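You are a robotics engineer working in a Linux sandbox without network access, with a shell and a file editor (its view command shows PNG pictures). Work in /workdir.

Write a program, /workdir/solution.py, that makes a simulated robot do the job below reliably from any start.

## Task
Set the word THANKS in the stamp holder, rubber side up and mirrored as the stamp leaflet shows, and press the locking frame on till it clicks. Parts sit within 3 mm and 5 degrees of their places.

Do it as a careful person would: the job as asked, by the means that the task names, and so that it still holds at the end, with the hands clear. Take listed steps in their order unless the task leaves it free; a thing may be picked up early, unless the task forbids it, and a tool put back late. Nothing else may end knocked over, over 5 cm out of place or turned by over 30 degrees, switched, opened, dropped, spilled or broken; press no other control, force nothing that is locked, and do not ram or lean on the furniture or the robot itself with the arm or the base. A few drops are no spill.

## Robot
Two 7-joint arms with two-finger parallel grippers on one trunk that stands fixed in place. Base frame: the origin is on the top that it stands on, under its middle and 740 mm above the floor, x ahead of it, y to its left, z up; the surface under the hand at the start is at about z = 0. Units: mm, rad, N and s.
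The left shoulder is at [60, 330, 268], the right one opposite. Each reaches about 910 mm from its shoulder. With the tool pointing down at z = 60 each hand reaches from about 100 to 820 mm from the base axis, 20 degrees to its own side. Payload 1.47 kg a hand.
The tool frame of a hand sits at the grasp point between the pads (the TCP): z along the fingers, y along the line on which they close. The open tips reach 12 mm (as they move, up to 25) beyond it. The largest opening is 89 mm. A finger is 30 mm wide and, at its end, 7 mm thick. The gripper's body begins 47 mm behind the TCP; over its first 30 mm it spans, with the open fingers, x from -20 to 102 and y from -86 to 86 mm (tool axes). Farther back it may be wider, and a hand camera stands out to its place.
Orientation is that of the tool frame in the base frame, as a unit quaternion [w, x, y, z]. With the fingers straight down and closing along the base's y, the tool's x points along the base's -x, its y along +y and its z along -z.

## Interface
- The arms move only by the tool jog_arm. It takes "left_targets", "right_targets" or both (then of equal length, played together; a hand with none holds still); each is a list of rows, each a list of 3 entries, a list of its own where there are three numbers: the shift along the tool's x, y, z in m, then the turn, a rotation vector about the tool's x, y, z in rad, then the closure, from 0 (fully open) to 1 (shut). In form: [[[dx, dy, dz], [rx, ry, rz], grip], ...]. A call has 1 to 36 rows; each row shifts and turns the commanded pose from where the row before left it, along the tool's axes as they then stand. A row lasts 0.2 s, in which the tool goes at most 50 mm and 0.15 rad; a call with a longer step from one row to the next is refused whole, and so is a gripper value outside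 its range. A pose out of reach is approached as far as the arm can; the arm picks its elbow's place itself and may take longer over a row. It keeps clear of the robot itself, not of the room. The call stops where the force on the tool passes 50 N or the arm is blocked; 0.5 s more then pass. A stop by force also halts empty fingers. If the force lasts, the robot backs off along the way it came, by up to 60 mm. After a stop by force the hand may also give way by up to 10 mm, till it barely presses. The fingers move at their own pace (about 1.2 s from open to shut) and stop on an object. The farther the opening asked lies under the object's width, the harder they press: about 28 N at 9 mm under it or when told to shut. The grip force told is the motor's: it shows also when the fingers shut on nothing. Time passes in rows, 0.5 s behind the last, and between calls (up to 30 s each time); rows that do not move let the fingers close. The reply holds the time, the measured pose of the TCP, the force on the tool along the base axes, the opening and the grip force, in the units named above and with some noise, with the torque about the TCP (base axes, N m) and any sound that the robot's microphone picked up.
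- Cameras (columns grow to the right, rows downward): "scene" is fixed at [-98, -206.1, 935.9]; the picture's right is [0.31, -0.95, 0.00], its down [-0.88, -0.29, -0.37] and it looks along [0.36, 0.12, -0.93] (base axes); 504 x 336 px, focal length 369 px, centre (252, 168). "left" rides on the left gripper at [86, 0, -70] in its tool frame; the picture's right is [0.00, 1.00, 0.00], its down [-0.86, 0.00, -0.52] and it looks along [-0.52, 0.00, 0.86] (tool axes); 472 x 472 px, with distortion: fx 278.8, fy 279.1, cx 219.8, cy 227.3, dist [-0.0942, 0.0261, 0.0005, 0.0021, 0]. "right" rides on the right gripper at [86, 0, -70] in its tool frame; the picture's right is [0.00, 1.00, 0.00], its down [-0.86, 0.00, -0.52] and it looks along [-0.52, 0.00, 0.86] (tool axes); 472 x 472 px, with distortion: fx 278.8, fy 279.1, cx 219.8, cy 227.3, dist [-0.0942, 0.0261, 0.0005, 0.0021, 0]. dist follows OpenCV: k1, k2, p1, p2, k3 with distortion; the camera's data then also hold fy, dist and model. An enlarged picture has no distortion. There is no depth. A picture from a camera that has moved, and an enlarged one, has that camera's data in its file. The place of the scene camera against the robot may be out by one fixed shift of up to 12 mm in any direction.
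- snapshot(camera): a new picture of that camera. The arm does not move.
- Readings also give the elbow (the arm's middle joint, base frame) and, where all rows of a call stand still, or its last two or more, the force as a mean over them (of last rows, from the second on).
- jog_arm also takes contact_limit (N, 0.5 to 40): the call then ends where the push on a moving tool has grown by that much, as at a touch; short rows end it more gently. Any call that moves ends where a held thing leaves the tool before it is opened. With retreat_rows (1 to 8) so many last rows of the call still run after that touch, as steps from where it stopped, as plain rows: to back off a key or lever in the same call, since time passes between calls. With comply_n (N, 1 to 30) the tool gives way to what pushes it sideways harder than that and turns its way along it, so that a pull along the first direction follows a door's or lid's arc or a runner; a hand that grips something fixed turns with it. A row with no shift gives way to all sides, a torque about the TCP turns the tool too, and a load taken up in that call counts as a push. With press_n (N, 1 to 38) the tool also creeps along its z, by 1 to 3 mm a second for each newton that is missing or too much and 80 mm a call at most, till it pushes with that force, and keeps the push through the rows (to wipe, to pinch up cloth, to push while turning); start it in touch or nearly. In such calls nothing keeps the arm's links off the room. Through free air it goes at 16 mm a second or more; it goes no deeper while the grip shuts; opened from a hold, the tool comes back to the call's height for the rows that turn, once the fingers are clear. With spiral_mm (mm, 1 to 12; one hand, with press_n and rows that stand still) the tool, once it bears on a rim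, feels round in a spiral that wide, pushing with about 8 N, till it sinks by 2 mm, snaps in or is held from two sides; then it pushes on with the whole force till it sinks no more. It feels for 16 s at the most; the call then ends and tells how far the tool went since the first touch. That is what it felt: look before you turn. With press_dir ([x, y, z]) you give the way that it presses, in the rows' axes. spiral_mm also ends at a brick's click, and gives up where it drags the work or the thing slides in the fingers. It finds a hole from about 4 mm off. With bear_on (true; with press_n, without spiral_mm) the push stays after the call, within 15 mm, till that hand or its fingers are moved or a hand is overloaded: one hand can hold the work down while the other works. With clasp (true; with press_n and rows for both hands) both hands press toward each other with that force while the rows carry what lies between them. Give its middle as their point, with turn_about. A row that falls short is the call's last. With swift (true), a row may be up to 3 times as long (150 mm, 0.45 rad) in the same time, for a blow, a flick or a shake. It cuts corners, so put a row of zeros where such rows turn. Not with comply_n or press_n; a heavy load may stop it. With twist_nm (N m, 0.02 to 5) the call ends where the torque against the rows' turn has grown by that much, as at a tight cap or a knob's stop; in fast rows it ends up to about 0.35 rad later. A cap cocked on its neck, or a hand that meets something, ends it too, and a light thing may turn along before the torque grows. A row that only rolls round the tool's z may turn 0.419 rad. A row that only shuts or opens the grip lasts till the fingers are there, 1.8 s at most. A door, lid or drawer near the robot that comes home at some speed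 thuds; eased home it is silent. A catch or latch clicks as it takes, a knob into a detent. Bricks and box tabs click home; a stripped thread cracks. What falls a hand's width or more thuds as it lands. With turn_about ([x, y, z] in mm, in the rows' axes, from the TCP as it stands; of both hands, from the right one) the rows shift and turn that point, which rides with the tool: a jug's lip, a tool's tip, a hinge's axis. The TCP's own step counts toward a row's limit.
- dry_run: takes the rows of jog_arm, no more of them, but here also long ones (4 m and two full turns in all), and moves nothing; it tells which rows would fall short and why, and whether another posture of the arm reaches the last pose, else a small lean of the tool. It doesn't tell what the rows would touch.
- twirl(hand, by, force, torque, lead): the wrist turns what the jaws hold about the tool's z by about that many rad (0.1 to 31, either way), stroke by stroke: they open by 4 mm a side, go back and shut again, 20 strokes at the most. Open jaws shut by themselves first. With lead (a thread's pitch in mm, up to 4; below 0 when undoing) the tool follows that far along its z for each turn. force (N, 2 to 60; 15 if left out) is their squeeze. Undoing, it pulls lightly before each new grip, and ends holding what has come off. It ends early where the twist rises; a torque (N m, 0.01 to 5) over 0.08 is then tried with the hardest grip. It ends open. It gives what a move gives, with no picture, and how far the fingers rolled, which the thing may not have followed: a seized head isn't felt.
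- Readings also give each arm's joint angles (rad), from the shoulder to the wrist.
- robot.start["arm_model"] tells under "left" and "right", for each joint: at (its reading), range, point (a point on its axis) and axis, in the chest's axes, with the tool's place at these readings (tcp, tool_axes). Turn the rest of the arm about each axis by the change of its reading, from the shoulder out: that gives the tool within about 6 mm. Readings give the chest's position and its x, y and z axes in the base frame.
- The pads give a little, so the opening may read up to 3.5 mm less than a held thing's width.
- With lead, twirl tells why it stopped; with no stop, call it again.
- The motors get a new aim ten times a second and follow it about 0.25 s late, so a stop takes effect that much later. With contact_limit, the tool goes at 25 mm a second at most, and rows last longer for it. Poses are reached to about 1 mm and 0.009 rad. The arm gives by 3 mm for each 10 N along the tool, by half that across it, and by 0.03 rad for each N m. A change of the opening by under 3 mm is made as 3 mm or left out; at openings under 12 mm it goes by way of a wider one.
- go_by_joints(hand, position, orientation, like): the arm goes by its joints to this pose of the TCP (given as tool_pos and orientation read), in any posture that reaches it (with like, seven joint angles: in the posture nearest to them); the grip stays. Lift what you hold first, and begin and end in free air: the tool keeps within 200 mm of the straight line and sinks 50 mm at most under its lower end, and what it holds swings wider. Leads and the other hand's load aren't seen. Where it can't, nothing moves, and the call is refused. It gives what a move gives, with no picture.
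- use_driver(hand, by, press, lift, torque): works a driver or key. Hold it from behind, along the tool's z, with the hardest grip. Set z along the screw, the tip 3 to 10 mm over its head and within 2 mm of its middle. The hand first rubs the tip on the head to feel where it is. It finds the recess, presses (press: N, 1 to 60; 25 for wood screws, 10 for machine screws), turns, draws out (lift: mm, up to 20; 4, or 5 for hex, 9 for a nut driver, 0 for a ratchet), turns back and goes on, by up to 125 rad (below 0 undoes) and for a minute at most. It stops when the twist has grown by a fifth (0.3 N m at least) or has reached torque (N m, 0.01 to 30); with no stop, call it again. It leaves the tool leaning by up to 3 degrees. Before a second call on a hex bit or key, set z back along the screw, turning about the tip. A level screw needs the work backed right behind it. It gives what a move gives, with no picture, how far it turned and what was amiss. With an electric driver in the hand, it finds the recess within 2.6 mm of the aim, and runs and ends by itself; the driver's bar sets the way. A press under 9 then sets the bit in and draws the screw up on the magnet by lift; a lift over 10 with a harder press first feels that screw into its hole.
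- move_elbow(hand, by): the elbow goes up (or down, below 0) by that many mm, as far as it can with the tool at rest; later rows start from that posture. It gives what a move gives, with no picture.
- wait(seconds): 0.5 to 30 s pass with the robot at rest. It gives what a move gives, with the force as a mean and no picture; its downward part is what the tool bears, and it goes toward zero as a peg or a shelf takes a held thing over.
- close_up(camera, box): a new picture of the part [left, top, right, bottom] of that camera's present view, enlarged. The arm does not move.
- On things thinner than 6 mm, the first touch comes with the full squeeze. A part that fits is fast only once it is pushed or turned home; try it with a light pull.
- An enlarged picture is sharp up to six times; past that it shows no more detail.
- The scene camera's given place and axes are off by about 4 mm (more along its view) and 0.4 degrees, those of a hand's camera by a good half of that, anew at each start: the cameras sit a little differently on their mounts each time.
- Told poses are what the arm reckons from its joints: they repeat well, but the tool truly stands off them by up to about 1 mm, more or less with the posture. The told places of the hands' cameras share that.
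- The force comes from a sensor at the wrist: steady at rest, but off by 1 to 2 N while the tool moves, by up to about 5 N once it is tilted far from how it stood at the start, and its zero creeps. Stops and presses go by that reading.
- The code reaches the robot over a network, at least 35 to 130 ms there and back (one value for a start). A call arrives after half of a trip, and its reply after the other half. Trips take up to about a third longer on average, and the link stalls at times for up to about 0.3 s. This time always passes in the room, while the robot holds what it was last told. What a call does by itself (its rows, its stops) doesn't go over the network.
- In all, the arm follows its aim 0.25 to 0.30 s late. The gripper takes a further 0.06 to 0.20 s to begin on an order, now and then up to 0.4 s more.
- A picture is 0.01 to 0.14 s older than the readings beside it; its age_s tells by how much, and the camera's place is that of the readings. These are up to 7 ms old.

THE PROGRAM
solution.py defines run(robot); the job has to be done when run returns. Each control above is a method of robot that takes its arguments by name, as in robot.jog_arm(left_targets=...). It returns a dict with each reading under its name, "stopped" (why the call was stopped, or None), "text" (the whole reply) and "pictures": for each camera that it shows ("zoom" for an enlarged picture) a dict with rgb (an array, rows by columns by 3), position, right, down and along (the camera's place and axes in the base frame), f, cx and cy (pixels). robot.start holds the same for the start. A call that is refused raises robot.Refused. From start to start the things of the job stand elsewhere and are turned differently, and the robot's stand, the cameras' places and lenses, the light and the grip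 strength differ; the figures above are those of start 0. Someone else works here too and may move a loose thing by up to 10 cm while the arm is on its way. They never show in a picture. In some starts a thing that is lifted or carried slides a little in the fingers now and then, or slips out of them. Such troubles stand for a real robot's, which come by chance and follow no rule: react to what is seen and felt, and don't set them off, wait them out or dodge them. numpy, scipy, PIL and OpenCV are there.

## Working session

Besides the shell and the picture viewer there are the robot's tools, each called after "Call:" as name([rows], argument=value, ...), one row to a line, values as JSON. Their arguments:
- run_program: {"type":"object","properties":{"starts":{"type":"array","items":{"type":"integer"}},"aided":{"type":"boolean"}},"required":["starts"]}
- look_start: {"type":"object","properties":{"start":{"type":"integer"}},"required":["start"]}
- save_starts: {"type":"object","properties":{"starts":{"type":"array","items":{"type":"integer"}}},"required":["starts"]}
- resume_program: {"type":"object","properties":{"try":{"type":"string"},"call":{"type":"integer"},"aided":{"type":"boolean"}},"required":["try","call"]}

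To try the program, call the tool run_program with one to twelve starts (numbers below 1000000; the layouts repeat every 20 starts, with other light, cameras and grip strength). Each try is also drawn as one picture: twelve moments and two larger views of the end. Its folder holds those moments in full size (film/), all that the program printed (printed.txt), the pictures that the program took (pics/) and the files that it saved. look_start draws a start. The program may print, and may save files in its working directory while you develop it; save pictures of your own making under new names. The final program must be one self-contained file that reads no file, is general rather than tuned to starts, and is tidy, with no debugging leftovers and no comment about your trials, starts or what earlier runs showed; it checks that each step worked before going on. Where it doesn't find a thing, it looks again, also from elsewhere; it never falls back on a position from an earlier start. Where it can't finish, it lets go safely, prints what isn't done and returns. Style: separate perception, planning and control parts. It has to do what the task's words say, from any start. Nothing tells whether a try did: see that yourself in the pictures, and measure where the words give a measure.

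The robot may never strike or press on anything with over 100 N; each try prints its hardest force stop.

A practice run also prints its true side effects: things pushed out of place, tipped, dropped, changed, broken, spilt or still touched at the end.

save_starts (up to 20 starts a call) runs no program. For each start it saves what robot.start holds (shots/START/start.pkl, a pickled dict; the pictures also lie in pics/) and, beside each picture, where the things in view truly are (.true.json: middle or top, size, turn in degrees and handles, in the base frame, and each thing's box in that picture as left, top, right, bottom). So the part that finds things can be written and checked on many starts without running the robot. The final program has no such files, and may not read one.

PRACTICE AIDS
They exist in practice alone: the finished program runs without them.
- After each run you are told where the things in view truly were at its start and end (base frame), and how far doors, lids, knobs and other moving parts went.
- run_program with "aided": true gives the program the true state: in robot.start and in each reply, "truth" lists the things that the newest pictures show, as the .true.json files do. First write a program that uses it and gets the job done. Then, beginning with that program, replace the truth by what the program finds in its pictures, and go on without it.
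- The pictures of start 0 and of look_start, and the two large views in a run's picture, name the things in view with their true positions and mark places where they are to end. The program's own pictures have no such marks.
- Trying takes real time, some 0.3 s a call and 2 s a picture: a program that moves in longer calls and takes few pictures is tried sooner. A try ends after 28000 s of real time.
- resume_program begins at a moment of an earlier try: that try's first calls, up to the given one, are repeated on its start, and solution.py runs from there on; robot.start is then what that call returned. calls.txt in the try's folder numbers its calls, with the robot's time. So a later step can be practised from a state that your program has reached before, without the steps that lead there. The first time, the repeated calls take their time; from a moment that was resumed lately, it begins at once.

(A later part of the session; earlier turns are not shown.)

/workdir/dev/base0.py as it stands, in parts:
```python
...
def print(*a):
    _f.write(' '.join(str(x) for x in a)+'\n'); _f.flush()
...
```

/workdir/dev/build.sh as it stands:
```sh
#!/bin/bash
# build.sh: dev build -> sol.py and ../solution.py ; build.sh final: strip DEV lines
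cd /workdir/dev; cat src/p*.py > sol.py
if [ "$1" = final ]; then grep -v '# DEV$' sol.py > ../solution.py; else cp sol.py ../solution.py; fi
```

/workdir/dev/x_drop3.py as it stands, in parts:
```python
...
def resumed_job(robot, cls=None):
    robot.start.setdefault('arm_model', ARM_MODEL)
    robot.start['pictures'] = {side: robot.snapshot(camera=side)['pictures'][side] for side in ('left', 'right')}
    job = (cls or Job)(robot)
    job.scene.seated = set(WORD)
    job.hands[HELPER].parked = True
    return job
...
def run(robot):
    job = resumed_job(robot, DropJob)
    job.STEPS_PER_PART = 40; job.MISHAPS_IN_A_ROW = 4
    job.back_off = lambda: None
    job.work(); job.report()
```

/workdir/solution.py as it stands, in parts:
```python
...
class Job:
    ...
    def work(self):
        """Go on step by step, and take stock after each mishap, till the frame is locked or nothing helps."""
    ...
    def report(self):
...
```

```bash
cd /workdir; sed -n 400,780p dev/src/p7_job.py; cat dev/src/p9_dev.py
```

```text
        else:
            raise Mishap('no free place is in reach')
        note('set down', hand.purpose, place[:3, 3])  # DEV
        if hand.purpose != 'drop':
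            self.check_hold(hand)
        self.lower_and_let_go(hand, hand.tool_for(place))
        if name is FRAME:
            self.scene.frame = place
        else:
            self.scene.loose[name] = settled(place)
            self.planner.laid_at.append(place)

    # ---- Fitting parts together

    def look_at_holder(self, hand):
        """Measure the held part and the holder in the same pictures."""
        views = self.check_hold(hand)
        if hand.holding is not FRAME:
            views.append(hand.camera.look(apply(self.scene.holder, (0, 0, HOLDER_HEIGHT)), 100))
        if not self.refit_holder(views, self.scene.holder, hand.shape.solids(hand.part, 0.7)):
            raise Mishap('the holder is no longer where it was')

    def line_up(self, hand, goal, corners, tolerance):
        """Bring the held part to a pose, correcting till its corners lie within a tolerance that slowly widens."""
        arm = hand.arm
        for tries in range(14):
            miss = apply(inverse(goal) @ hand.part, corners) - corners
            lateral = np.abs(miss[:, :2]).max()
            if lateral < tolerance * (1 + 0.1 * tries) and np.abs(miss[:, 2]).max() < 0.9:
                break
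            target = blend(arm.tool, hand.tool_for(goal), 0.65 if lateral < 1 else 1.0)
            start = lifted_to(shifted(arm.tool, Z * 1.5), target[2, 3])
            if stopped := arm.follow([start, *line(start, lifted_to(target, start[2, 3])), target]):
                raise Mishap(f'the part was stopped while it was lined up: {stopped}')
            arm.rest()
        note('lined up', tries, miss.mean(0), lateral)  # DEV

    def sink_in(self, hand, seat_now, depth, corners, tolerance):
        """Lower the held part into a seat that it has to enter a depth above; False if it keeps landing on the rim."""
        arm = hand.arm

        def over_rim(height):
            return shifted(seat_now(), Z * (depth + height))

        def height():
            return apply(inverse(seat_now()), hand.part[:3, 3])[2]

        if arm.move(hand.tool_for(over_rim(4)), 5, contact_limit=4):
            arm.rise(6)
        for dither in self.DITHER:
            self.look_at_holder(hand)
            self.line_up(hand, over_rim(2) @ pose(at=(*dither, 0)), corners, tolerance)
            arm.move(shifted(arm.tool, -Z * (height() + 2)), 2, contact_limit=3.5)
            note('PLUNGE', dither, apply(inverse(seat_now()), hand.part[:3, 3]))  # DEV
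            if 3 < height() < depth - 3:
                arm.move(shifted(arm.tool, -Z * (height() + 2)), 2, contact_limit=8)
                note('PUSH', apply(inverse(seat_now()), hand.part[:3, 3]))  # DEV
            if height() < 5:
                return True
            arm.rise(depth + 4 - height())
        return False

    # ---- The steps

    def fetch(self, letter):
        """Pick a letter's peg up; where it or its pocket is hemmed in, pick a neighbour up to move that aside."""
        scene, loose = self.scene, self.scene.loose
        if letter not in loose:
            raise Mishap(f'the {letter} was not found')
        if later := [other for other in WORD[WORD.index(letter):] if other in scene.seated]:
            letter = later[-1]
            scene.seated.remove(letter)
            loose[letter] = scene.holder @ seat(letter)
        if self.take_peg(letter, due=not later):
            return
        dump('nograsp', vars(self.scene), letter, dict(self.planner.ruled_out))  # DEV
        self.planner.widen_choice()
        for other in self.planner.neighbours(letter):
            if other not in self.moved_aside:
                self.moved_aside.add(other)
                if other is FRAME:
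                    return self.fetch_frame(due=False)
                if self.take_peg(other, due=False):
                    return
        raise Mishap(f'no grasp was found for the {letter}')

    def take_peg(self, letter, due):
        """Pick a peg up after a close look; False if there is no grasp for it."""
        scene = self.scene
        for _ in range(4):
            peg = scene.loose[letter]
            purpose, grasp = self.hover_for(self.planner.peg_grasps(letter, due), peg)
            if grasp is None:
                return False
            view = self.hands[grasp.hand].camera.look(middle_of(peg), 40)
            dump('peg', pack(view), letter, middle_of(peg), vars(scene))  # DEV
            fit = find_peg(view, letter, middle_of(peg), scene, peg)
            if fit is None:
                raise Mishap(f'the {letter} is no longer where it was')
            seen = fit.pose
            if letter in SAME_UPSIDE_DOWN or not stands(seen):
                seen = min((seen, seen @ HALF_TURN), key=lambda at: gap(at, peg)[1])
            scene.loose[letter] = seen
            note('hover', letter, purpose, grasp.hand, 'tip', apply(grasp.tool, (0, 0, 25)), 'tool z', (seen @ grasp.tool)[:3, 2], seen[:3, 3], gap(seen, peg), round(fit.support, 2)); snap(view, [(PEG, seen)])  # DEV
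            if is_near(seen, peg, 6, 12) and np.isfinite(self.planner.hand_cost(
                    grasp.hand, seen @ grasp.tool, grasp.opening, self.planner.relief([letter]))):
                self.take(letter, grasp, seen, purpose)
                return True
        raise Mishap(f'the {letter} could not be pinned down')

    def insert_peg(self, hand):
        """Lower the held peg into its pocket, let go of it and see that it sits."""
        letter, scene = hand.holding, self.scene

        def seat_now():
            return self.planner.seated_pose(letter, inverse(hand.part_in_tool))

        if not self.go(hand, hand.tool_for(shifted(seat_now(), Z * 44)), then=[hand.tool_for(seat_now())]):
            hand.purpose = 'stand'
            return
        self.look_at_holder(hand)
        room = self.planner.room_in_row(letter, inverse(hand.part_in_tool))
        note('room', room, self.planner.foot_seen(inverse(hand.part_in_tool)))  # DEV
        if room < 0.8:
            hand.purpose = 'stand'
            return
        hand.arm.travel(hand.tool_for(shifted(seat_now(), Z * 40)))
        if not self.sink_in(hand, seat_now, POCKET_DEPTH, PEG_CORNERS[:8:2], 0.17):
            hand.purpose = 'stand'
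            return
        self.let_go(hand)
        scene.seated.add(letter)
        self.moved_aside.clear()
        self.check_seats([letter])

    def check_seats(self, letters):
        """See from where the hand is that pegs sit in their pockets."""
        scene, camera = self.scene, self.worker.camera
        views = [camera.look(apply(scene.holder, (0, 0, HOLDER_HEIGHT)), 100)]
        views += [camera.look(middle_of(scene.holder @ seat(letter)), 35) for letter in letters]
        if not self.refit_holder(views, scene.holder):
            self.word_checked = False
        astray = {letter for letter, view in zip(letters, views[1:]) if not is_seated(view, letter, scene)}
        if astray:
            dump('seat', pack(views[0]), pack(views[1]), vars(scene), letters[0])  # DEV
            scene.seated -= astray
            raise Mishap(f'not properly in the holder: {", ".join(sorted(astray))}')

    def check_word(self):
        """Look along the whole row before the frame goes on."""
        hand, scene = self.worker, self.scene
        self.bring_in(hand)
        hand.arm.set_opening(WIDEST)
        top = apply(scene.holder, (0, 0, HOLDER_HEIGHT))
        if not self.go(hand, hand.camera.tool_facing(top, scene.holder[:3, :3] @ tool_axes(np.pi), 200)):
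            raise Mishap('there is no way to look at the word')
        hand.arm.rest()
        self.check_seats(WORD)
        self.word_checked = True

    def fetch_frame(self, due):
        """Pick the frame up after a close look; where the fingers have no room for that, slide it clear."""
        scene = self.scene
        if scene.frame is None:
            raise Mishap('the frame was not found')
        if lies_flat(scene.frame) and scene.frame[2, 2] < 0:
            self.bring_in(self.hands[HELPER])
        for _ in range(3):
            frame = scene.frame
            purpose, grasp = self.hover_for(self.planner.frame_grasps(frame, due), frame)
            if grasp is None:
                self.planner.widen_choice()
                raise Mishap('no grasp was found for the frame')
            note('hover frame', purpose, grasp.hand, grasp.tool[:3, 3], grasp.opening)  # DEV
            if not self.refit_frame([self.hands[grasp.hand].camera.look(frame[:3, 3], 110)], frame, 0.7):
                raise Mishap('the frame is no longer where it was')
            if is_near(scene.frame, frame, 5, 5):
                if purpose in ('drag', 'nudge'):
                    return self.slide_frame(grasp, self.planner.drag if purpose == 'drag' else self.planner.nudge)
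                return self.take(FRAME, grasp, scene.frame, purpose)
        raise Mishap('the frame could not be pinned down')

    def slide_frame(self, hook, way):
        """Put the shut fingertips against the frame and move it aside along a way."""
        arm, frame = self.hands[hook.hand].arm, self.scene.frame
        tool = frame @ hook.tool
        arm.travel(tool @ pose(at=-Z * 28))
        arm.move(tool, 4, contact_limit=4)
        note('HOOK', gap(arm.tool, tool), hook.tool[:3, 3])  # DEV
        if gap(arm.tool, tool)[0] < 4:
            arm.follow(way(frame, tool), contact_limit=8)
        else:
            self.planner.rule_out(hook.hand, tool, 8, 9)
        arm.move(arm.tool @ pose(at=-Z * 30))
        self.word_checked = False
        self.take_stock()

    def hand_over(self, giver):
        """Turn the frame face up by passing it to the other hand."""
        taker = next(hand for hand in self.hands.values() if hand is not giver)
        back, width = pose(at=-Z * 70), 2 * FRAME_HALF[1]
        giver.purpose = 'lay'
        taker.arm.set_opening(width + 24)
        giving, taking = self.planner.meeting(giver.side, giver.part_in_tool)
        if not (self.go(giver, giving @ back, then=[giving]) and self.go(taker, taking @ back, then=[taking])):
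            raise Mishap('the hands found no way to meet')
        giver.arm.travel(giving)
        self.check_hold(giver)
        taking = giver.arm.tool @ inverse(giving) @ self.planner.meeting(giver.side, giver.part_in_tool)[1]
        if not taker.arm.move(taking, 5, contact_limit=5):
            taker.arm.set_opening(0)
        passed = abs(taker.arm.opening - width) < 4
        leaver = giver if passed else taker
        note('PASSED', passed, taker.arm.opening)  # DEV
        if passed:
            taker.grip(FRAME, giver.part, 'lay')
            taker.taken_from, giver.holding = giver.taken_from, None
        leaver.arm.set_opening(width + 24)
        leaver.arm.travel(leaver.arm.tool @ back @ back)
        taker.arm.travel(taker.arm.tool @ pose(at=-Z * 40))

    def lay_frame_on(self, hand):
        """Lower the held frame around the pegs and let go of it."""
        scene, depth = self.scene, PEG_BODY_TOP - POCKET_DEPTH + 1.5

        def seat_now():
            at = scene.holder @ FRAME_SEAT
            return at if hand.part_in_tool[0, 0] < 0 else at @ HALF_TURN

        hand.purpose = 'lay'
        if not self.go(hand, hand.tool_for(shifted(seat_now(), Z * (depth + 20))), then=[hand.tool_for(seat_now())]):
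            return
        self.check_hold(hand)
        hand.arm.travel(hand.tool_for(shifted(seat_now(), Z * (depth + 18))))
        if self.sink_in(hand, seat_now, depth, FRAME_CORNERS, 0.3):
            scene.frame = hand.part
            self.let_go(hand)

    def press_frame(self):
        """Press on both long sides of the frame with the fingertips till it clicks."""
        scene, hand = self.scene, self.worker
        arm, clicks = hand.arm, self.link.clicks

        def pressing():
            height = FRAME_HEIGHT + finger_reach(PRESS_OPENING)
            return scene.holder @ FRAME_SEAT @ pose(tool_axes(np.pi), (0, 0, height))

        def look():
            arm.rest()
            views = [hand.camera.look(apply(scene.holder, (x, 0, HOLDER_HEIGHT)), 55) for x in (-45, 45)]
            dump('frameon', [pack(view) for view in views], vars(scene))  # DEV
            if not (self.refit_holder(views, scene.holder)
                    and self.refit_frame(views, scene.holder @ FRAME_SEAT, 0.65) and scene.frame_height() < 6):
                raise Mishap('the frame does not lie around the pegs')
            note('frame height', scene.frame_height())  # DEV

        arm.set_opening(WIDEST)
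        above = shifted(pressing(), Z * 70)
        if is_near(arm.tool, above, 70, 30):
            arm.travel(above)
        elif not self.go(hand, above, then=[pressing()]):
            raise Mishap('the frame is out of reach')
        look()
        arm.set_opening(PRESS_OPENING)
        arm.travel(shifted(pressing(), Z * 28))
        arm.move(shifted(pressing(), -Z * 3), 3, contact_limit=4)
        note('TOUCH frame', apply(inverse(pressing()), arm.tool[:3, 3]))  # DEV
        if gap(arm.tool, pressing())[0] > 7:
            raise Mishap('the fingers did not come down on the frame')
        for force in (24, 28, 33, 38):
            arm.jog(arm.rows([arm.tool] * 8), press_n=force)
            note('PRESS', force, apply(inverse(pressing()), arm.tool[:3, 3]), self.link.clicks)  # DEV
            if self.link.clicks > clicks:
                break
        arm.rise(70)
        arm.set_opening(WIDEST)
        self.locked = self.link.clicks > clicks
        look()
        if not self.locked:
            raise Mishap('the frame did not click')

    # ---- The whole

    def advance(self):
        """Take the next step toward the finished stamp."""
        scene = self.scene
        hand = next((hand for hand in self.hands.values() if hand.holding is not None), None)
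        letter = next((letter for letter in WORD if letter not in scene.seated), None)
        if hand and hand.purpose == 'flip':
            self.hand_over(hand)
        elif hand and hand.purpose != 'insert':
            self.set_down(hand)
        elif hand:
            (self.lay_frame_on if hand.holding is FRAME else self.insert_peg)(hand)
        elif scene.frame_hides_holder():
            self.word_checked = False
            self.fetch_frame(due=False)
        elif letter:
            self.fetch(letter)
        elif not self.word_checked:
            self.check_word()
        elif scene.frame_height() > 6:
            self.fetch_frame(due=True)
        else:
            self.press_frame()

    def lift_hands(self):
        for hand in self.hands.values():
            hand.feel()
            if hand.arm.tool[2, 3] < CARRY_HEIGHTS[0]:
                hand.arm.rise(CARRY_HEIGHTS[0] - hand.arm.tool[2, 3])

    def take_stock(self):
        """Get clear of the things, and see where they are now."""
        self.lift_hands()
        for hand in self.hands.values():
            if hand.holding is FRAME:
                self.set_down(hand)
        self.survey()

    def work(self):
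        """Go on step by step, and take stock after each mishap, till the frame is locked or nothing helps."""
        self.back_off()
        steps = collections.Counter()
        while (not self.locked and self.mishaps < self.MISHAPS_IN_A_ROW
               and steps[len(self.scene.seated)] < self.STEPS_PER_PART):
            try:
                if self.mishaps or not steps:
                    self.take_stock()
                steps[len(self.scene.seated)] += 1
                self.advance()
                self.mishaps = 0
            except Exception as mishap:  # a fit or a plan that breaks down counts as a mishap, too
                note('MISHAP', repr(mishap))  # DEV
                if not isinstance(mishap, Mishap): import traceback; traceback.print_exc()  # DEV
                print(f'Looking again: {mishap}')
                self.mishaps += 1

    def empty_hands(self):
        """Put down what is still held: on a free place, or else on whatever lies under it."""
        self.lift_hands()
        for hand in self.hands.values():
            if hand.holding is not None:
                hand.purpose = 'drop'
                try:
                    self.set_down(hand)
                except Mishap:
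                    hand.arm.move(shifted(hand.arm.tool, -Z * hand.arm.tool[2, 3]), 5, contact_limit=4)
                    self.let_go(hand)

    def withdraw(self):
        """Take the hands away from the stamp."""
        self.lift_hands()
        for hand in self.hands.values():
            self.park(hand)

    def report(self):
        if unset := [letter for letter in WORD if letter not in self.scene.seated]:
            print(f'Not done: these letters are not set: {", ".join(unset)}.')
        if self.locked:
            print('The word is set and the frame has clicked on.')
        else:
            print('Not done: the frame has not clicked on.')


def run(robot):
    job = Job(robot)
    for stage in (job.work, job.empty_hands, job.withdraw):
        try:
            stage()
        except Exception as error:  # whatever went wrong, the hands still have to let go and get clear
            import traceback; traceback.print_exc()  # DEV
            print(f'Stopped: {error}')
    job.report()
_log = None  # DEV
def note(*a):  # DEV
    global _log  # DEV
    if _log is None: _log = open('log.txt', 'w'); np.set_printoptions(precision=2, suppress=True, linewidth=250)  # DEV
    _log.write(' '.join(('%.2f' % x if isinstance(x, float) else str(np.array(x)) if isinstance(x, tuple) else str(x)) for x in a) + '\n'); _log.flush()  # DEV
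def extras(r):  # DEV
    return ' / '.join(l for l in r['text'].split('\n') if l and not l.startswith(('left_', 'right_', 'chest', 'clock', 'right joints', 'left joints', 'stopped in row')))[:300]  # DEV
_snaps = 0  # DEV
def snap(view, things, blockers=()):  # DEV
    global _snaps  # DEV
    im = np.clip(view.rgb, 0, 255).astype('u1')[:, :, ::-1].copy()  # DEV
    for shape, at in things:  # DEV
        w = apply(at, shape.edges_seen(apply(inverse(at), view.eye))[0]); w = w[view.shows(w, blockers=blockers)]  # DEV
        for q in view.project(w): cv2.circle(im, (int(q[0] * 16), int(q[1] * 16)), 14, (255, 255, 0), -1, cv2.LINE_AA, 4)  # DEV
    cv2.imwrite('snap%03d.jpg' % _snaps, im); note('  snap', _snaps); _snaps += 1  # DEV
_dumps = 0  # DEV
def dump(name, *things):  # DEV
    global _dumps  # DEV
    import pickle  # DEV
    if _dumps < 200: pickle.dump(things, open('%s%03d.pkl' % (name, _dumps), 'wb'))  # DEV
    _dumps += 1  # DEV
def pack(view):  # DEV
    return dict(png=cv2.imencode('.png', np.clip(view.rgb + 0.5, 0, 255).astype('u1'))[1], told=view.told, pose=view.pose, f=view.f, centre=view.centre, blockers=[(b.half, b.pose) for b in view.blockers])  # DEV
def unpack(d):  # DEV
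    v = View(dict(right=d['told'][:3, 0], down=d['told'][:3, 1], along=d['told'][:3, 2], position=d['told'][:3, 3], f=d['f'], cx=d['centre'][0] + 0.5, cy=d['centre'][1] + 0.5, rgb=cv2.imdecode(d['png'], 1)), blockers=[Box(-h, h, at) for h, at in d['blockers']])  # DEV
    v.pose = d['pose']; return v  # DEV
```

```bash
cd /workdir; ls runs/068_start7025 | head; sed -n 515,535p runs/068_start7025/calls.txt | cut -c1-220; cat runs/068_start7025/printed.txt; cat runs/068_start7025/pics/577_zoom.json; python - <<'E'
import cv2, numpy as np
ims=[cv2.imread(f'runs/068_start7025/pics/{k}_zoom.png') for k in (577,583,590,596)]
print([i.shape for i in ims])
ims=[cv2.resize(i,(560,560)) for i in ims]
cv2.imwrite('dev/a.png',np.vstack([np.hstack(ims[:2]),np.hstack(ims[2:])]))
E
```

```text
calls.txt
film
film.png
pics
printed.txt
solution.py
515 490.4 s wait
516 490.4 s close_up
517 492.2 s close_up
518 492.2 s close_up
519 492.3 s dry_run
520 492.6 s dry_run
521 495.3 s go_by_joints
522 495.3 s dry_run
523 496.4 s wait
524 496.4 s close_up
525 498.2 s close_up
526 499.8 s jog_arm
527 499.8 s dry_run
528 500.1 s dry_run
529 502.0 s go_by_joints
530 502.1 s dry_run
531 503.1 s wait
532 503.2 s close_up
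533 503.3 s dry_run
534 503.6 s dry_run
535 506.5 s go_by_joints
Looking again: the part slipped out of the fingers
Looking again: the right arm was stopped on its way: stopped (right hand): the held thing left the tool; the commanded pose is now the measured one
Looking again: the fingers shut to 6.0 mm
Looking again: the frame was not found
Looking again: the frame was not found
Looking again: the frame was not found
Looking again: the frame was not found
Looking again: the frame was not found
Looking again: the frame was not found
Looking again: the frame was not found
Not done: the frame has not clicked on.
{"position": [410.0, -60.7, 269.9], "right": [0.1811, 0.9835, -0.0021], "down": [0.9835, -0.1811, 0.0009], "along": [0.0005, -0.0023, -1.0], "f": 254.7, "cx": 221.5, "cy": 227.4, "age_s": 0.042}[(472, 472, 3), (472, 472, 3), (472, 472, 3), (472, 472, 3)]
```

View /workdir/dev/a.png

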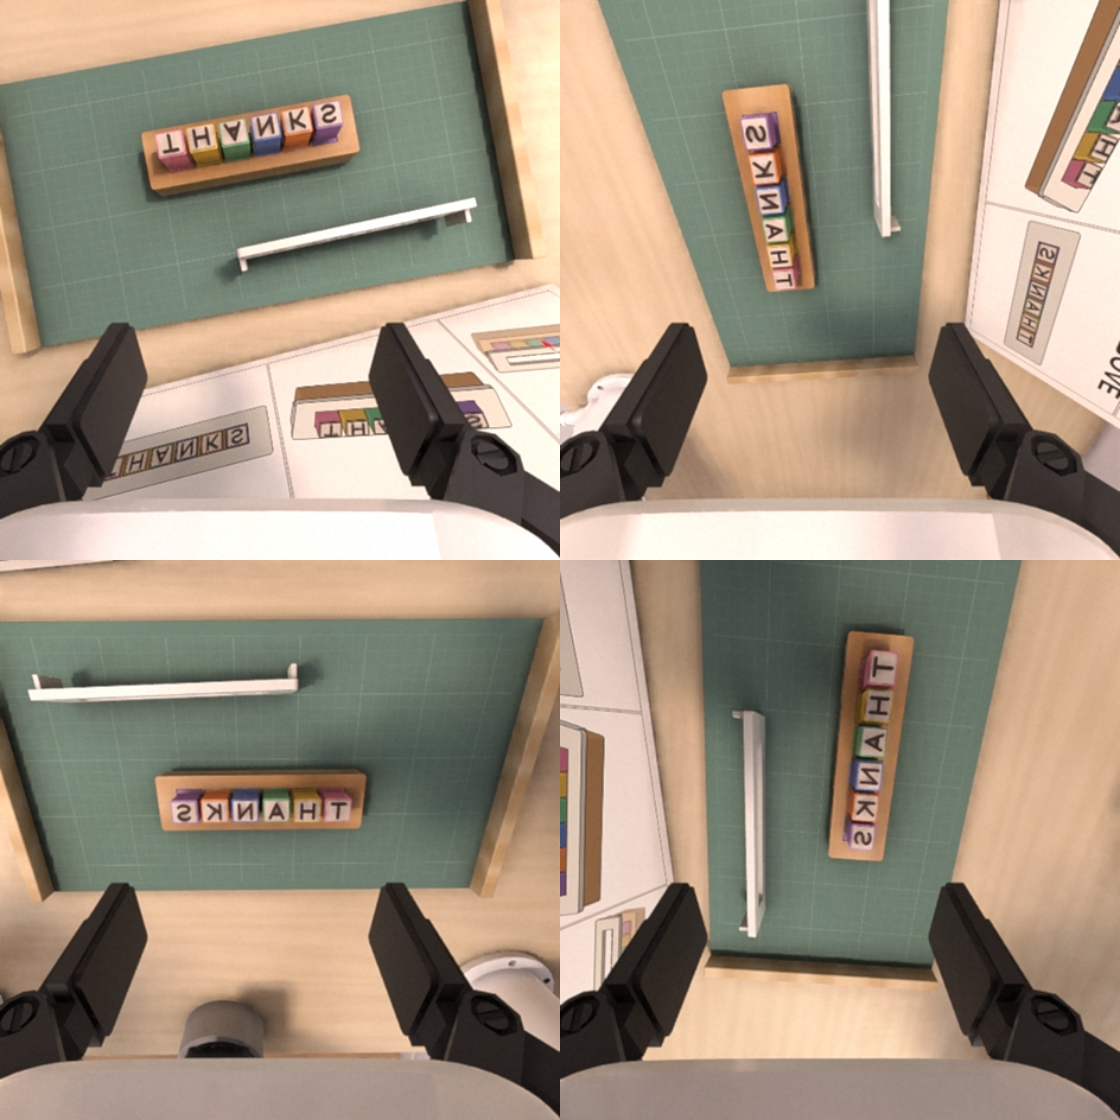

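```bash
cd /workdir; cat dev/src/p2_fit.py dev/src/p6_control.py; cat dev/x_drop3.py dev/exp.sh dev/t_view.py dev/t_fallen.py
```

```text
# ======================================================================================
# Perception
# ======================================================================================

class View:
    """An undistorted picture with the pose of its camera."""

    def __init__(self, picture, mount_fix=np.eye(4), balance=np.ones(3), blockers=()):
        axes = np.stack([picture['right'], picture['down'], picture['along']], 1)
        self.told = pose(Rotation.from_matrix(axes).as_matrix(), picture['position'])
        self.pose = self.told @ mount_fix
        self.f = float(picture['f'])
        self.centre = np.array([picture['cx'], picture['cy']], float) - 0.5
        self.rgb = np.asarray(picture['rgb'], np.float32) * np.float32(balance)
        self.smooth = cv2.GaussianBlur(self.rgb, (0, 0), 1.1)
        self.size = np.array(self.rgb.shape[1::-1])
        self.blockers = list(blockers)

    @property
    def eye(self):
        return self.pose[:3, 3]

    def project(self, points):
        local = apply(inverse(self.pose), points)
        return self.centre + self.f * local[..., :2] / np.maximum(local[..., 2:], 1e-3)

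    def scale(self, point):
        """Pixels per mm at a point."""
        return self.f / max(apply(inverse(self.pose), point)[2], 1.0)

    def rays(self, pixels):
        flat = (np.asarray(pixels, float) - self.centre) / self.f
        return np.concatenate([flat, np.ones_like(flat[..., :1])], -1) @ self.pose[:3, :3].T

    def on_level(self, pixels, z):
        rays = self.rays(pixels)
        return self.eye + rays * (z - self.eye[2]) / np.minimum(rays[..., 2:], -1e-3)

    def flattened(self, image, frame, reach, step):
        """An image of this view redrawn on a frame's xy plane, so many steps to each side of its origin."""
        corners = np.array([(0, 0), (2, 0), (2, 2), (0, 2)]) * reach
        pixels = self.project(apply(frame, np.c_[(corners - reach) * step, np.zeros(4)]))
        warp = cv2.getPerspectiveTransform(np.float32(pixels), np.float32(corners))
        return cv2.warpPerspective(image, warp, tuple((2 * reach + 1).tolist()), borderMode=cv2.BORDER_REPLICATE)

    def shows(self, points, margin=3, blockers=()):
        pixels = self.project(points)
        seen = ((pixels >= margin) & (pixels <= self.size - 1 - margin)).all(-1)
        for box in [*self.blockers, *blockers]:
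            seen &= ~box.hides(points, self.eye)
        return seen


def sample(image, pixels):
    """Values of an image at an array of positions with two leading axes."""
    pixels = np.asarray(pixels, np.float32)
    return cv2.remap(image, pixels[..., 0], pixels[..., 1], cv2.INTER_LINEAR, borderMode=cv2.BORDER_REPLICATE)


@dataclass
class Matches:
    """Edge points of a shape, and the edges of a picture that they were matched with."""
    points: np.ndarray
    normals: np.ndarray
    targets: np.ndarray
    strength: np.ndarray

    def misses(self, view, at):
        return np.einsum('ij,ij->i', view.project(apply(at, self.points)) - self.targets, self.normals)


def match_edges(view, shape, at, reach, blockers=()):
    """For each visible edge point, the best edge of the picture within a reach (mm) across it."""
    edges = shape.edges_seen(apply(inverse(at), view.eye))
    seen = view.shows(apply(at, edges[0]), blockers=blockers)
    points, directions, outward = (part[seen] for part in edges)
    if len(points) < 4:
        return Matches(points[:0], np.zeros((0, 2)), np.zeros((0, 2)), np.zeros(0))
    pixels = view.project(apply(at, points))
    along = unit(view.project(apply(at, points + 0.2 * directions)) - pixels)
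    normals = along[:, ::-1] * (1, -1)
    away = view.project(apply(at, points + 0.2 * outward)) - pixels
    normals *= np.where(np.einsum('ij,ij->i', normals, away) < 0, -1, 1)[:, None]
    span = max(2.0, reach * view.scale(apply(at, points.mean(0))))
    steps = np.arange(-int(span) - 3, int(span) + 4)
    across = pixels[:, None] + steps[None, :, None] * normals[:, None]
    profile = sum(sample(view.smooth, across + side * along[:, None]) for side in (-2, 0, 2)) / 3
    change = (profile[:, 2:] - profile[:, :-2]) / 2
    slope = np.linalg.norm(change, axis=-1)
    if shape.light_top:
        slope *= np.where(change[..., 0] > 0, 0.2, 1)
    before, here, after = slope[:, :-2], slope[:, 1:-1], slope[:, 2:]
    steps = steps[2:-2]
    rating = np.where((here >= before) & (here > after), here, 0) * np.exp(-0.5 * (steps / (0.7 * span)) ** 2)
    rows, best = np.arange(len(points)), rating.argmax(1)
    a, b, c = before[rows, best], here[rows, best], after[rows, best]
    offset = steps[best] + np.clip(0.5 * (a - c) / np.minimum(a - 2 * b + c, -1e-6), -0.5, 0.5)
    strength = np.where(rating[rows, best] > 0, b, 0)
    return Matches(points, normals, pixels + offset[:, None] * normals, strength)


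@dataclass
class Fit:
    """A fitted pose, the share of its visible edge points that the pictures confirm, and how many are visible."""
    pose: np.ndarray
    support: float
    count: int


# How far a fit may shift along and turn about each axis.
NEARLY_FIXED = (0.3, 0.3, 0.3, 0.005, 0.005, 0.01)
ON_LEVEL = (20, 20, 0.01, 1e-4, 1e-4, 0.5)
NEAR_LEVEL = (20, 20, 1, 0.003, 0.003, 0.5)
ROUGHLY_LEVEL = (20, 20, 4, 0.008, 0.008, 0.5)
ANY_WAY = (20, 20, 8, 0.3, 0.3, 0.5)
EDGE_FAINT, EDGE_CLEAR = 1.5, 5.0


def edge_weight(strength):
    return np.clip((strength - EDGE_FAINT) / (EDGE_CLEAR - EDGE_FAINT), 0, 1)


def fit_pose(views, shape, start, freedom=ON_LEVEL, reaches=(2.5, 1.5, 0.8, 0.5), axes=np.eye(3), blockers=()):
    """Move a shape till its edges lie on those of the views.

    freedom tells how far it may shift along and turn about the given axes from its start.
    """
    middle = shape.table[:, :3].mean(0)
    stiffness = np.diag(1 / np.square(freedom))
    at = start
    for reach in reaches:
        found = [(view, match_edges(view, shape, at, reach, blockers)) for view in views]
        found = [(view, m) for view, m in found if len(m.points)]
        if not found:
            return Fit(start, 0.0, 0)
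        for _ in range(4):
            pivot = apply(at, middle)
            drift = np.r_[axes.T @ (pivot - apply(start, middle)), axes.T @ turn_vector(at[:3, :3] @ start[:3, :3].T)]
            normal, pull = stiffness.copy(), -stiffness @ drift
            for view, m in found:
                world = apply(at, m.points)
                local = apply(inverse(view.pose), world)
                lens = np.c_[m.normals, -np.einsum('ij,ij->i', m.normals, local[:, :2]) / local[:, 2]]
                slope = (lens * view.f / local[:, 2:]) @ view.pose[:3, :3].T
                jacobian = np.c_[slope @ axes, np.cross(world - pivot, slope) @ axes]
                miss = m.misses(view, at)
                tolerance = max(0.6, 0.25 * reach * view.scale(pivot))
                weight = edge_weight(m.strength) / (1 + (miss / tolerance) ** 2) ** 2 / (2 * tolerance) ** 2
                normal += jacobian.T @ (jacobian * weight[:, None])
                pull -= jacobian.T @ (miss * weight)
            step = np.linalg.solve(normal, pull)
            at = pose(turn(axes @ step[3:]), pivot + axes @ step[:3]) @ pose(at=-pivot) @ at
    agree = np.concatenate([
        edge_weight(m.strength) * (np.abs(m.misses(view, at)) < max(1.0, shape.play * view.scale(pivot)))
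        for view, m in found])
    return Fit(at, float(agree.mean()), len(agree))


def solve_mount(views, fits):
    """The error of a hand camera's told pose, and the holder's pose, from views of it from several sides."""
    found = [match_edges(view, HOLDER, fit.pose, 0.6) for view, fit in zip(views, fits)]
    mean = np.mean([fit.pose[:3, 3] for fit in fits], axis=0)
    yaw = heading(fits[0].pose[:3, 0])
    prior = np.r_[[4.0] * 3, [0.006] * 3, 1e3, 1e3, 1.0, 1.0, np.tile([0.3] * 3 + [0.0015] * 3, len(views))]

    def unpack(v):
        return pose(turn(v[3:6]), v[:3]), level_pose(mean[0] + v[6], mean[1] + v[7], MAT_TOP + v[8], yaw + v[9])

    def residuals(v):
        fix, holder = unpack(v)
        parts = [v / prior]
        for view, m, slack in zip(views, found, v[10:].reshape(-1, 6)):
            seen_at = view.pose @ inverse(view.told @ fix) @ holder @ pose(turn(slack[3:]), slack[:3])
            parts.append(np.arcsinh(m.misses(view, seen_at) / 0.5) * edge_weight(m.strength) * 0.3)
        return np.concatenate(parts)

    return unpack(least_squares(residuals, np.zeros(len(prior)), x_scale=np.minimum(prior, 1)).x)


def told_offset(tools, views):
    """The level shift by which the told places of a hand's camera stand off those of its tool."""
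    terms = np.vstack([np.c_[tool[:3, :3], X, Y] for tool in tools])
    apart = np.concatenate([view.told[:3, 3] - tool[:3, 3] for tool, view in zip(tools, views)])
    return np.r_[np.linalg.lstsq(terms, apart, rcond=None)[0][3:], 0]


# ======================================================================================
# Control
# ======================================================================================

class Mishap(Exception):
    """A step did not work out; the job takes stock and tries again."""


class Refusal(Mishap):
    """The robot would not carry out a call."""


class Link:
    """The robot, with its latest readings."""

    def __init__(self, robot):
        self.robot = robot
        self.readings = dict(robot.start)
        self.clicks = 0

    def call(self, control, **arguments):
        try:
            reply = getattr(self.robot, control)(**arguments)
        except self.robot.Refused as refusal:
            raise Refusal(f'{control} was refused: {refusal}') from refusal
        self.readings.update(reply)
        self.clicks += bool(re.search(r'heard:.*(snap|click)', reply.get('text', '')))
        return reply


class Arm:
    """One arm with its gripper."""

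    ROWS_PER_CALL = 36
    WIDEST_TURN = 40 * DEG  # larger turns are made by the joints, so that the wrist is not wound up

    def __init__(self, link, side):
        self.link, self.side = link, side
        self.closure = 0.0
        self.offset = np.zeros(3)  # from the tool's told place to its place as the hand's camera has it

    def reading(self, name):
        return self.link.readings[f'{self.side}_{name}']

    @property
    def tool(self):
        w, x, y, z = self.reading('orientation')
        return pose(Rotation.from_quat((x, y, z, w)).as_matrix(), self.reading('tool_pos') + self.offset)

    @property
    def opening(self):
        return self.reading('opening')

    @property
    def joints(self):
        return np.array(self.reading('joint angles'))

    def rows(self, poses):
        """Rows that lead through poses; each makes up for the rounding of the one before."""
        at, rows = self.tool, []
        for target in poses:
            step = inverse(at) @ target
            shift, spin = np.round(step[:3, 3], 1), np.round(turn_vector(step), 4)
            at = at @ pose(turn(spin), shift)
            rows.append([(shift / 1000).tolist(), spin.tolist(), self.closure])
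        return rows

    def jog(self, rows, **options):
        reply = self.link.call('jog_arm', **{f'{self.side}_targets': rows}, **options)
        note('  jog', self.side[0], len(rows), options, self.tool[:3, 3], 'q', self.joints, 'F', self.reading('ft_force'), 'op', self.opening, reply['stopped'], extras(reply))  # DEV
        return reply

    def follow(self, poses, **options):
        """Go through poses; returns why the arm stopped on the way, or None."""
        if poses and gap(self.tool, poses[-1])[1] > self.WIDEST_TURN:
            raise Mishap(f'the {self.side} wrist would have to turn too far')
        rows = self.rows(poses)
        for first in range(0, len(rows), self.ROWS_PER_CALL):
            if stopped := self.jog(rows[first:first + self.ROWS_PER_CALL], **options)['stopped']:
                return stopped
        return None

    def move(self, target, step=ROW_SHIFT, **options):
        return self.follow(line(self.tool, target, step), **options)

    def travel(self, target):
        """Move through free air, unless the tool is as good as there."""
        if not is_near(self.tool, target, 3, 1.5) and (stopped := self.move(target)):
            raise Mishap(f'the {self.side} arm was stopped on its way: {stopped}')

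    def rise(self, height):
        """Go straight up; a stop because something has left the fingers doesn't end that."""
        target = shifted(self.tool, Z * height)
        if 'left the tool' in (self.move(target, 25) or ''):
            self.move(target, 25)

    def swing(self, target, joints):
        """Go by the joints to a pose, in the posture nearest to the given one; False if the robot declines."""
        x, y, z, w = Rotation.from_matrix(target[:3, :3]).as_quat().tolist()
        try:
            reply = self.link.call('go_by_joints', hand=self.side, position=(target[:3, 3] - self.offset).tolist(),
                                   orientation=[w, x, y, z], like=joints.tolist())
        except Refusal:
            note('  declined go_by')  # DEV
            return False
        note('  swing', self.side[0], self.tool[:3, 3], 'q', self.joints, self.joints - joints, reply['stopped'], extras(reply))  # DEV
        if reply['stopped']:
            raise Mishap(f'the {self.side} arm was stopped on its way: {reply["stopped"]}')
        return True

    def dry_run(self, poses):
        return self.link.call('dry_run', **{f'{self.side}_targets': self.rows(poses)})['text']

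    def reaches(self, poses):
        """Whether the arm can go straight through these poses from its present posture."""
        text = self.dry_run(poses)
        if 'fall short' in text: note('  dry', text[:260])  # DEV
        return 'fall short' not in text

    def first_blocked(self, poses):
        """The index of the first of some poses on the way to which the arm would meet the robot itself; or None."""
        found = re.search(r'row (\d+): the arm would meet', self.dry_run(poses))
        return found and int(found[1]) - 1

    def has_posture_for(self, target):
        text = self.dry_run([target])
        return 'fall short' not in text or 'another posture' in text

    def set_opening(self, opening):
        self.closure = round(float(np.clip(1 - opening / WIDEST, 0, 1)), 3)
        self.jog(self.rows([self.tool]))

    def rest(self):
        self.link.call('wait', seconds=0.5)


class Camera:
    """A hand's camera, with the corrections found for its mount and its colours."""

    SMALLEST_BOX = 72

    def __init__(self, arm, picture):
        self.arm = arm
        self.mount = inverse(arm.tool) @ View(picture).told
        self.focus = np.array([picture['f'], picture.get('fy', picture['f'])])
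        self.centre = np.array([picture['cx'], picture['cy']])
        self.distortion = np.array(picture.get('dist', np.zeros(5)), float)
        self.size = picture['rgb'].shape[0]
        self.mount_fix, self.balance = None, np.ones(3)

    def tool_for(self, position, along, right):
        """The tool's pose with the camera at a position, looking along a direction."""
        along = unit(np.asarray(along, float))
        down = unit(np.cross(along, right))
        return pose(np.stack([np.cross(down, along), down, along], 1), position) @ inverse(self.mount)

    def tool_facing(self, point, axes, height):
        """The tool's pose with these axes from which a point shows clear of the fingers, so far below the camera."""
        ray = axes @ self.mount[:3, :3] @ (0, -0.25, 1)
        return pose(axes, point + ray * height / ray[2] - axes @ self.mount[:3, 3])

    def look(self, point=None, half=0.0):
        """A view of all that the camera sees, or enlarged to so many mm around a point."""
        box = [0, 0, self.size, self.size]
        if point is not None:
            local = apply(inverse(self.arm.tool @ self.mount), point)
            flat = np.clip(local[:2] / max(local[2], 1.0), -1.2, 1.2)
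            bulge = np.polyval([self.distortion[1], self.distortion[0], 1], flat @ flat)
            middle = self.centre + self.focus * flat * bulge
            reach = int(np.clip(half * self.focus[0] / max(local[2], 1.0), self.SMALLEST_BOX / 2, self.size / 2))
            middle = np.clip(middle.astype(int), reach, self.size - reach)
            box = [*(middle - reach).tolist(), *(middle + reach).tolist()]
        picture = self.arm.link.call('close_up', camera=self.arm.side, box=box)['pictures']['zoom']
        fingers = [finger.placed(self.arm.tool, 0.8) for finger in finger_boxes(self.arm.opening)]
        return View(picture, np.eye(4) if self.mount_fix is None else self.mount_fix, self.balance, fingers)

ARM_MODEL = {'left': {'at': [0.67632, -0.33266, -0.26861, 2.14588, -0.08901, 1.31755, -2.69863], 'range': [[-3.05433, 3.05433], [-2.02458, 2.05949], [-3.05433, 3.05433], [-0.05236, 3.15905], [-3.05433, 3.05433], [-1.65806, 3.10669], [-3.05433, 3.05433]], 'point': [[60.0, 330.0, 0.0], [60.0, 330.0, 0.0], [-14.6, 389.9, 277.0], [31.4, 370.8, 293.5], [351.3, 226.2, 282.6], [351.3, 226.2, 282.6], [419.9, 193.5, 185.7]], 'axis': [[0.0, 0.0, -1.0], [0.6259, 0.7799, 0.0], [0.2547, -0.2044, -0.9452], [0.4079, 0.9089, -0.0867], [-0.8743, 0.4162, 0.2499], [0.4297, 0.903, -0.0006], [-0.0004, 0.0008, 1.0]], 'slides': [False, False, False, False, False, False, False], 'tcp': [420.0, 193.4, 35.9], 'tool_axes': [[-1.0, 0.0011, -0.0004], [0.0011, 1.0, -0.0008], [0.0004, -0.0008, -1.0]]}, 'right': {'at': [1.04859, -0.48642, -0.39968, 2.16334, -0.18326, 1.43309, -2.42304], 'range': [[-3.05433, 3.05433], [-2.02458, 2.05949], [-3.05433, 3.05433], [-0.05236, 3.15905], [-3.05433, 3.05433], [-1.65806, 3.10669], [-3.05433, 3.05433]], 'point': [[60.0, -330.0, 0.0], [60.0, -330.0, 0.0],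 [-8.3, -448.7, 259.1], [30.7, -421.8, 281.7], [303.7, -202.9, 310.4], [303.7, -202.9, 310.4], [361.0, -152.8, 213.4]], 'axis': [[0.0, 0.0, 1.0], [-0.8667, 0.4988, 0.0], [-0.2332, -0.4051, 0.8841], [-0.6268, 0.7577, 0.1819], [0.747, 0.6507, -0.1366], [-0.6567, 0.7541, 0.0013], [-0.0003, 0.0015, -1.0]], 'slides': [False, False, False, False, False, False, False], 'tcp': [361.0, -152.6, 63.6], 'tool_axes': [[-1.0, 0.002, 0.0003], [0.002, 1.0, 0.0015], [-0.0003, 0.0015, -1.0]]}}
def resumed_job(robot, cls=None):
    robot.start.setdefault('arm_model', ARM_MODEL)
    robot.start['pictures'] = {side: robot.snapshot(camera=side)['pictures'][side] for side in ('left', 'right')}
    job = (cls or Job)(robot)
    job.scene.seated = set(WORD)
    job.hands[HELPER].parked = True
    return job
def true_frame(job):
    for t in job.link.readings.get('truth', []):
        if 'frame' in t['name']: return t
def drop_frame(job, offset, along=0.0, speed=30.0):
    hand, scene = job.worker, job.scene
    arm = hand.arm
    arm.travel(lifted_to(arm.tool, 105))
    goal = hand.tool_for(scene.holder @ FRAME_SEAT @ pose(at=(along, offset, 0)) @ (np.eye(4) if hand.part_in_tool[0, 0] < 0 else HALF_TURN))
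    goal[2, 3] = 105
    way = unit((scene.holder[:3, 3] - arm.tool[:3, 3]) * (1, 1, 0))
    arm.travel(shifted(goal, -way * speed * 2))
    rows = arm.rows([shifted(goal, way * speed * k) for k in (-1, 0, 1)])
    for row in rows[1:]: row[2] = 0.3
    arm.closure = 0.3
    arm.jog(rows)
    hand.holding = None
class DropJob(Job):
    drops = 2
    def lay_frame_on(self, hand):
        import random, time
        if self.drops == 0: return Job.lay_frame_on(self, hand)
        self.drops -= 1
        rng = random.Random(time.time())
        seat_at = self.scene.holder @ FRAME_SEAT @ (np.eye(4) if hand.part_in_tool[0, 0] < 0 else HALF_TURN)
        if not self.go(hand, hand.tool_for(shifted(seat_at, Z * 50))): return Job.lay_frame_on(self, hand)
        offset, along, speed = rng.uniform(-18, -10), rng.uniform(-10, 10), rng.uniform(4, 10)
        drop_frame(self, offset, along, speed)
        hand.arm.rise(80); hand.arm.rest(); hand.camera.look()
        t = true_frame(self)
        print('DROP', round(offset), round(along), round(speed), t and (t['centre'], t['yaw'], t['tilt']), self.link.readings['clock']); note('DROP', t)
        raise Mishap('dropped')
def run(robot):
    job = resumed_job(robot, DropJob)
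    job.STEPS_PER_PART = 40; job.MISHAPS_IN_A_ROW = 4
    job.back_off = lambda: None
    job.work(); job.report()
#!/bin/bash
cd /workdir/dev; ./build.sh; cat $1 >> ../solution.py
from dumps import *
import pickle, types
np.set_printoptions(precision=2, suppress=True, linewidth=200)
sol.note=lambda *a: None
def job_for(k):
    st=pickle.load(open('/workdir/shots/%d/start.pkl'%k,'rb'))
    return Job(types.SimpleNamespace(start=st))
job=job_for(0); hand=job.worker
if __name__=='__main__':
    cands=list(Job.VIEWPOINTS)+[((x,y,z),(385,y2,0)) for x in (200,230,260,290) for y,y2 in ((-180,-200),(-230,-260),(-290,-300)) for z in (300,350,400)]
    for position, point in cands:
        goal=hand.camera.tool_for(position, np.subtract(point, position), Y)
        j=hand.model.posture(goal)
        print(position, point, goal[:3,3].round(), j, hand.model.strain(j), j is not None and hand.model.limbs(j).max(0).round(), j is not None and hand.model.limbs(j)[:,1].min().round())
from dumps import *
import time, sys
files = sorted(glob.glob('../runs/*/fallen*.pkl'))
sol.note = lambda *a: None
seen=set(); out=[]
for f in files:
    try: views, centre, sc, truth = load(f)
    except Exception as e: continue
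    t = [t for t in (truth or []) if 'frame' in t['name']]
    if not t: continue
    t=t[0]
    key=(f.split('/')[2], tuple(t['centre']), tuple(np.round(centre)))
    if key in seen: continue
    seen.add(key)
    if np.linalg.norm(np.subtract(t['centre'],centre)[:2])>150: continue
    out.append(f)
    views=[unpack(v) for v in views]; scene=scene_of(sc)
    t0=time.time(); fit=find_fallen_frame(views, centre, scene)
    if fit:
        mid=apply(fit.pose,Z*8); tilt=np.degrees(np.arccos(fit.pose[2,2]))
        err=np.linalg.norm(mid-t['centre'])
        print(f[8:], len(views), t['centre'], t.get('tilt'), '-> %.1f tilt %.0f sup %.2f'%(err,tilt,fit.support), '%.1fs'%(time.time()-t0), 'BAD' if err>3 else '')
    else: print(f[8:], len(views), t['centre'], t.get('tilt'), 'NONE')
```

```bash
cd /workdir; grep -n "" runs/068_start7025/calls.txt | sed -n 470,516p | cut -d: -f2 | tr '\n' ';'; echo; cd dev; python - <<'E'
s=open('x_drop3.py').read()
head=s[:s.index('def drop_frame')]
open('x_resume.py','w').write(head+'''def run(robot):
    job = resumed_job(robot)
    job.STEPS_PER_PART = 40; job.MISHAPS_IN_A_ROW = 1
    job.back_off = lambda: None
    job.work(); job.report()
''')
E
./exp.sh x_resume.py; tail -5 ../solution.py
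```

```text
470 449.1 s jog_arm;471 449.1 s dry_run;472 449.2 s dry_run;473 449.6 s dry_run;474 450.8 s go_by_joints;475 450.9 s dry_run;476 451.6 s jog_arm;477 452.7 s wait;478 452.7 s close_up;479 453.6 s jog_arm;480 455.9 s jog_arm;481 457.7 s jog_arm;482 459.3 s jog_arm;483 460.4 s wait;484 461.5 s jog_arm;485 462.6 s wait;486 464.0 s jog_arm;487 464.0 s dry_run;488 464.5 s dry_run;489 465.7 s go_by_joints;490 468.1 s go_by_joints;491 468.1 s dry_run;492 469.2 s wait;493 469.2 s close_up;494 471.0 s close_up;495 472.8 s close_up;496 473.8 s dry_run;497 474.0 s dry_run;498 475.2 s go_by_joints;499 475.2 s dry_run;500 476.3 s wait;501 476.4 s close_up;502 478.3 s close_up;503 479.3 s dry_run;504 479.8 s dry_run;505 481.3 s go_by_joints;506 481.3 s dry_run;507 482.4 s wait;508 482.4 s close_up;509 484.2 s close_up;510 485.1 s dry_run;511 485.4 s dry_run;512 487.6 s go_by_joints;513 489.2 s go_by_joints;514 489.3 s dry_run;515 490.4 s wait;516 490.4 s close_up;
def run(robot):
    job = resumed_job(robot)
    job.STEPS_PER_PART = 40; job.MISHAPS_IN_A_ROW = 1
    job.back_off = lambda: None
    job.work(); job.report()
```

Call:
resume_program(try="068_start7025", call=486, aided=true)

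```text
start 7025: the program ran to its end; ended at 650 s after 164 calls; force stops 0; side effects: none; picture: runs/069_start7025/film.png
truly, at the start (base frame, mm): pink letter peg middle [255.0, -87.0, 28.0], turned 171.0 degrees; yellow letter peg middle [396.0, -191.0, 28.0], turned -16.0 degrees; green letter peg middle [223.0, 64.0, 28.0], turned -82.0 degrees; blue letter peg middle [221.0, -35.0, 28.0], turned 32.0 degrees; orange letter peg middle [344.0, 73.0, 28.0], turned 2.0 degrees; purple letter peg middle [266.0, -163.0, 28.0], turned 55.0 degrees; locking frame middle [395.0, -50.0, 18.0], turned -88.0 degrees; stamp leaflet middle [580.0, -12.0, 133.0], turned -86.0 degrees; stamp holder middle [309.0, -50.0, 21.0], turned -90.0 degrees; stamp project board middle [327.0, -50.0, 14.0], turned -90.0 degrees
truly, at the end (base frame, mm): pink letter peg middle [309.0, -108.0, 38.0], turned -90.0 degrees; yellow letter peg middle [309.0, -85.0, 38.0], turned 90.0 degrees; green letter peg middle [310.0, -61.0, 38.0], turned -90.0 degrees; blue letter peg middle [310.0, -38.0, 38.0], turned 90.0 degrees; orange letter peg middle [309.0, -15.0, 38.0], turned -90.0 degrees; purple letter peg middle [309.0, 8.0, 38.0], turned 90.0 degrees; locking frame middle [398.0, 14.0, 33.0], turned -88.0 degrees; stamp holder middle [309.0, -50.0, 21.0], turned -90.0 degrees; stamp project board middle [327.0, -50.0, 14.0], turned -90.0 degrees; stamp leaflet middle [580.0, -12.0, 133.0], turned -86.0 degrees
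Looking again: the frame was not found
Not done: the frame has not clicked on.
```

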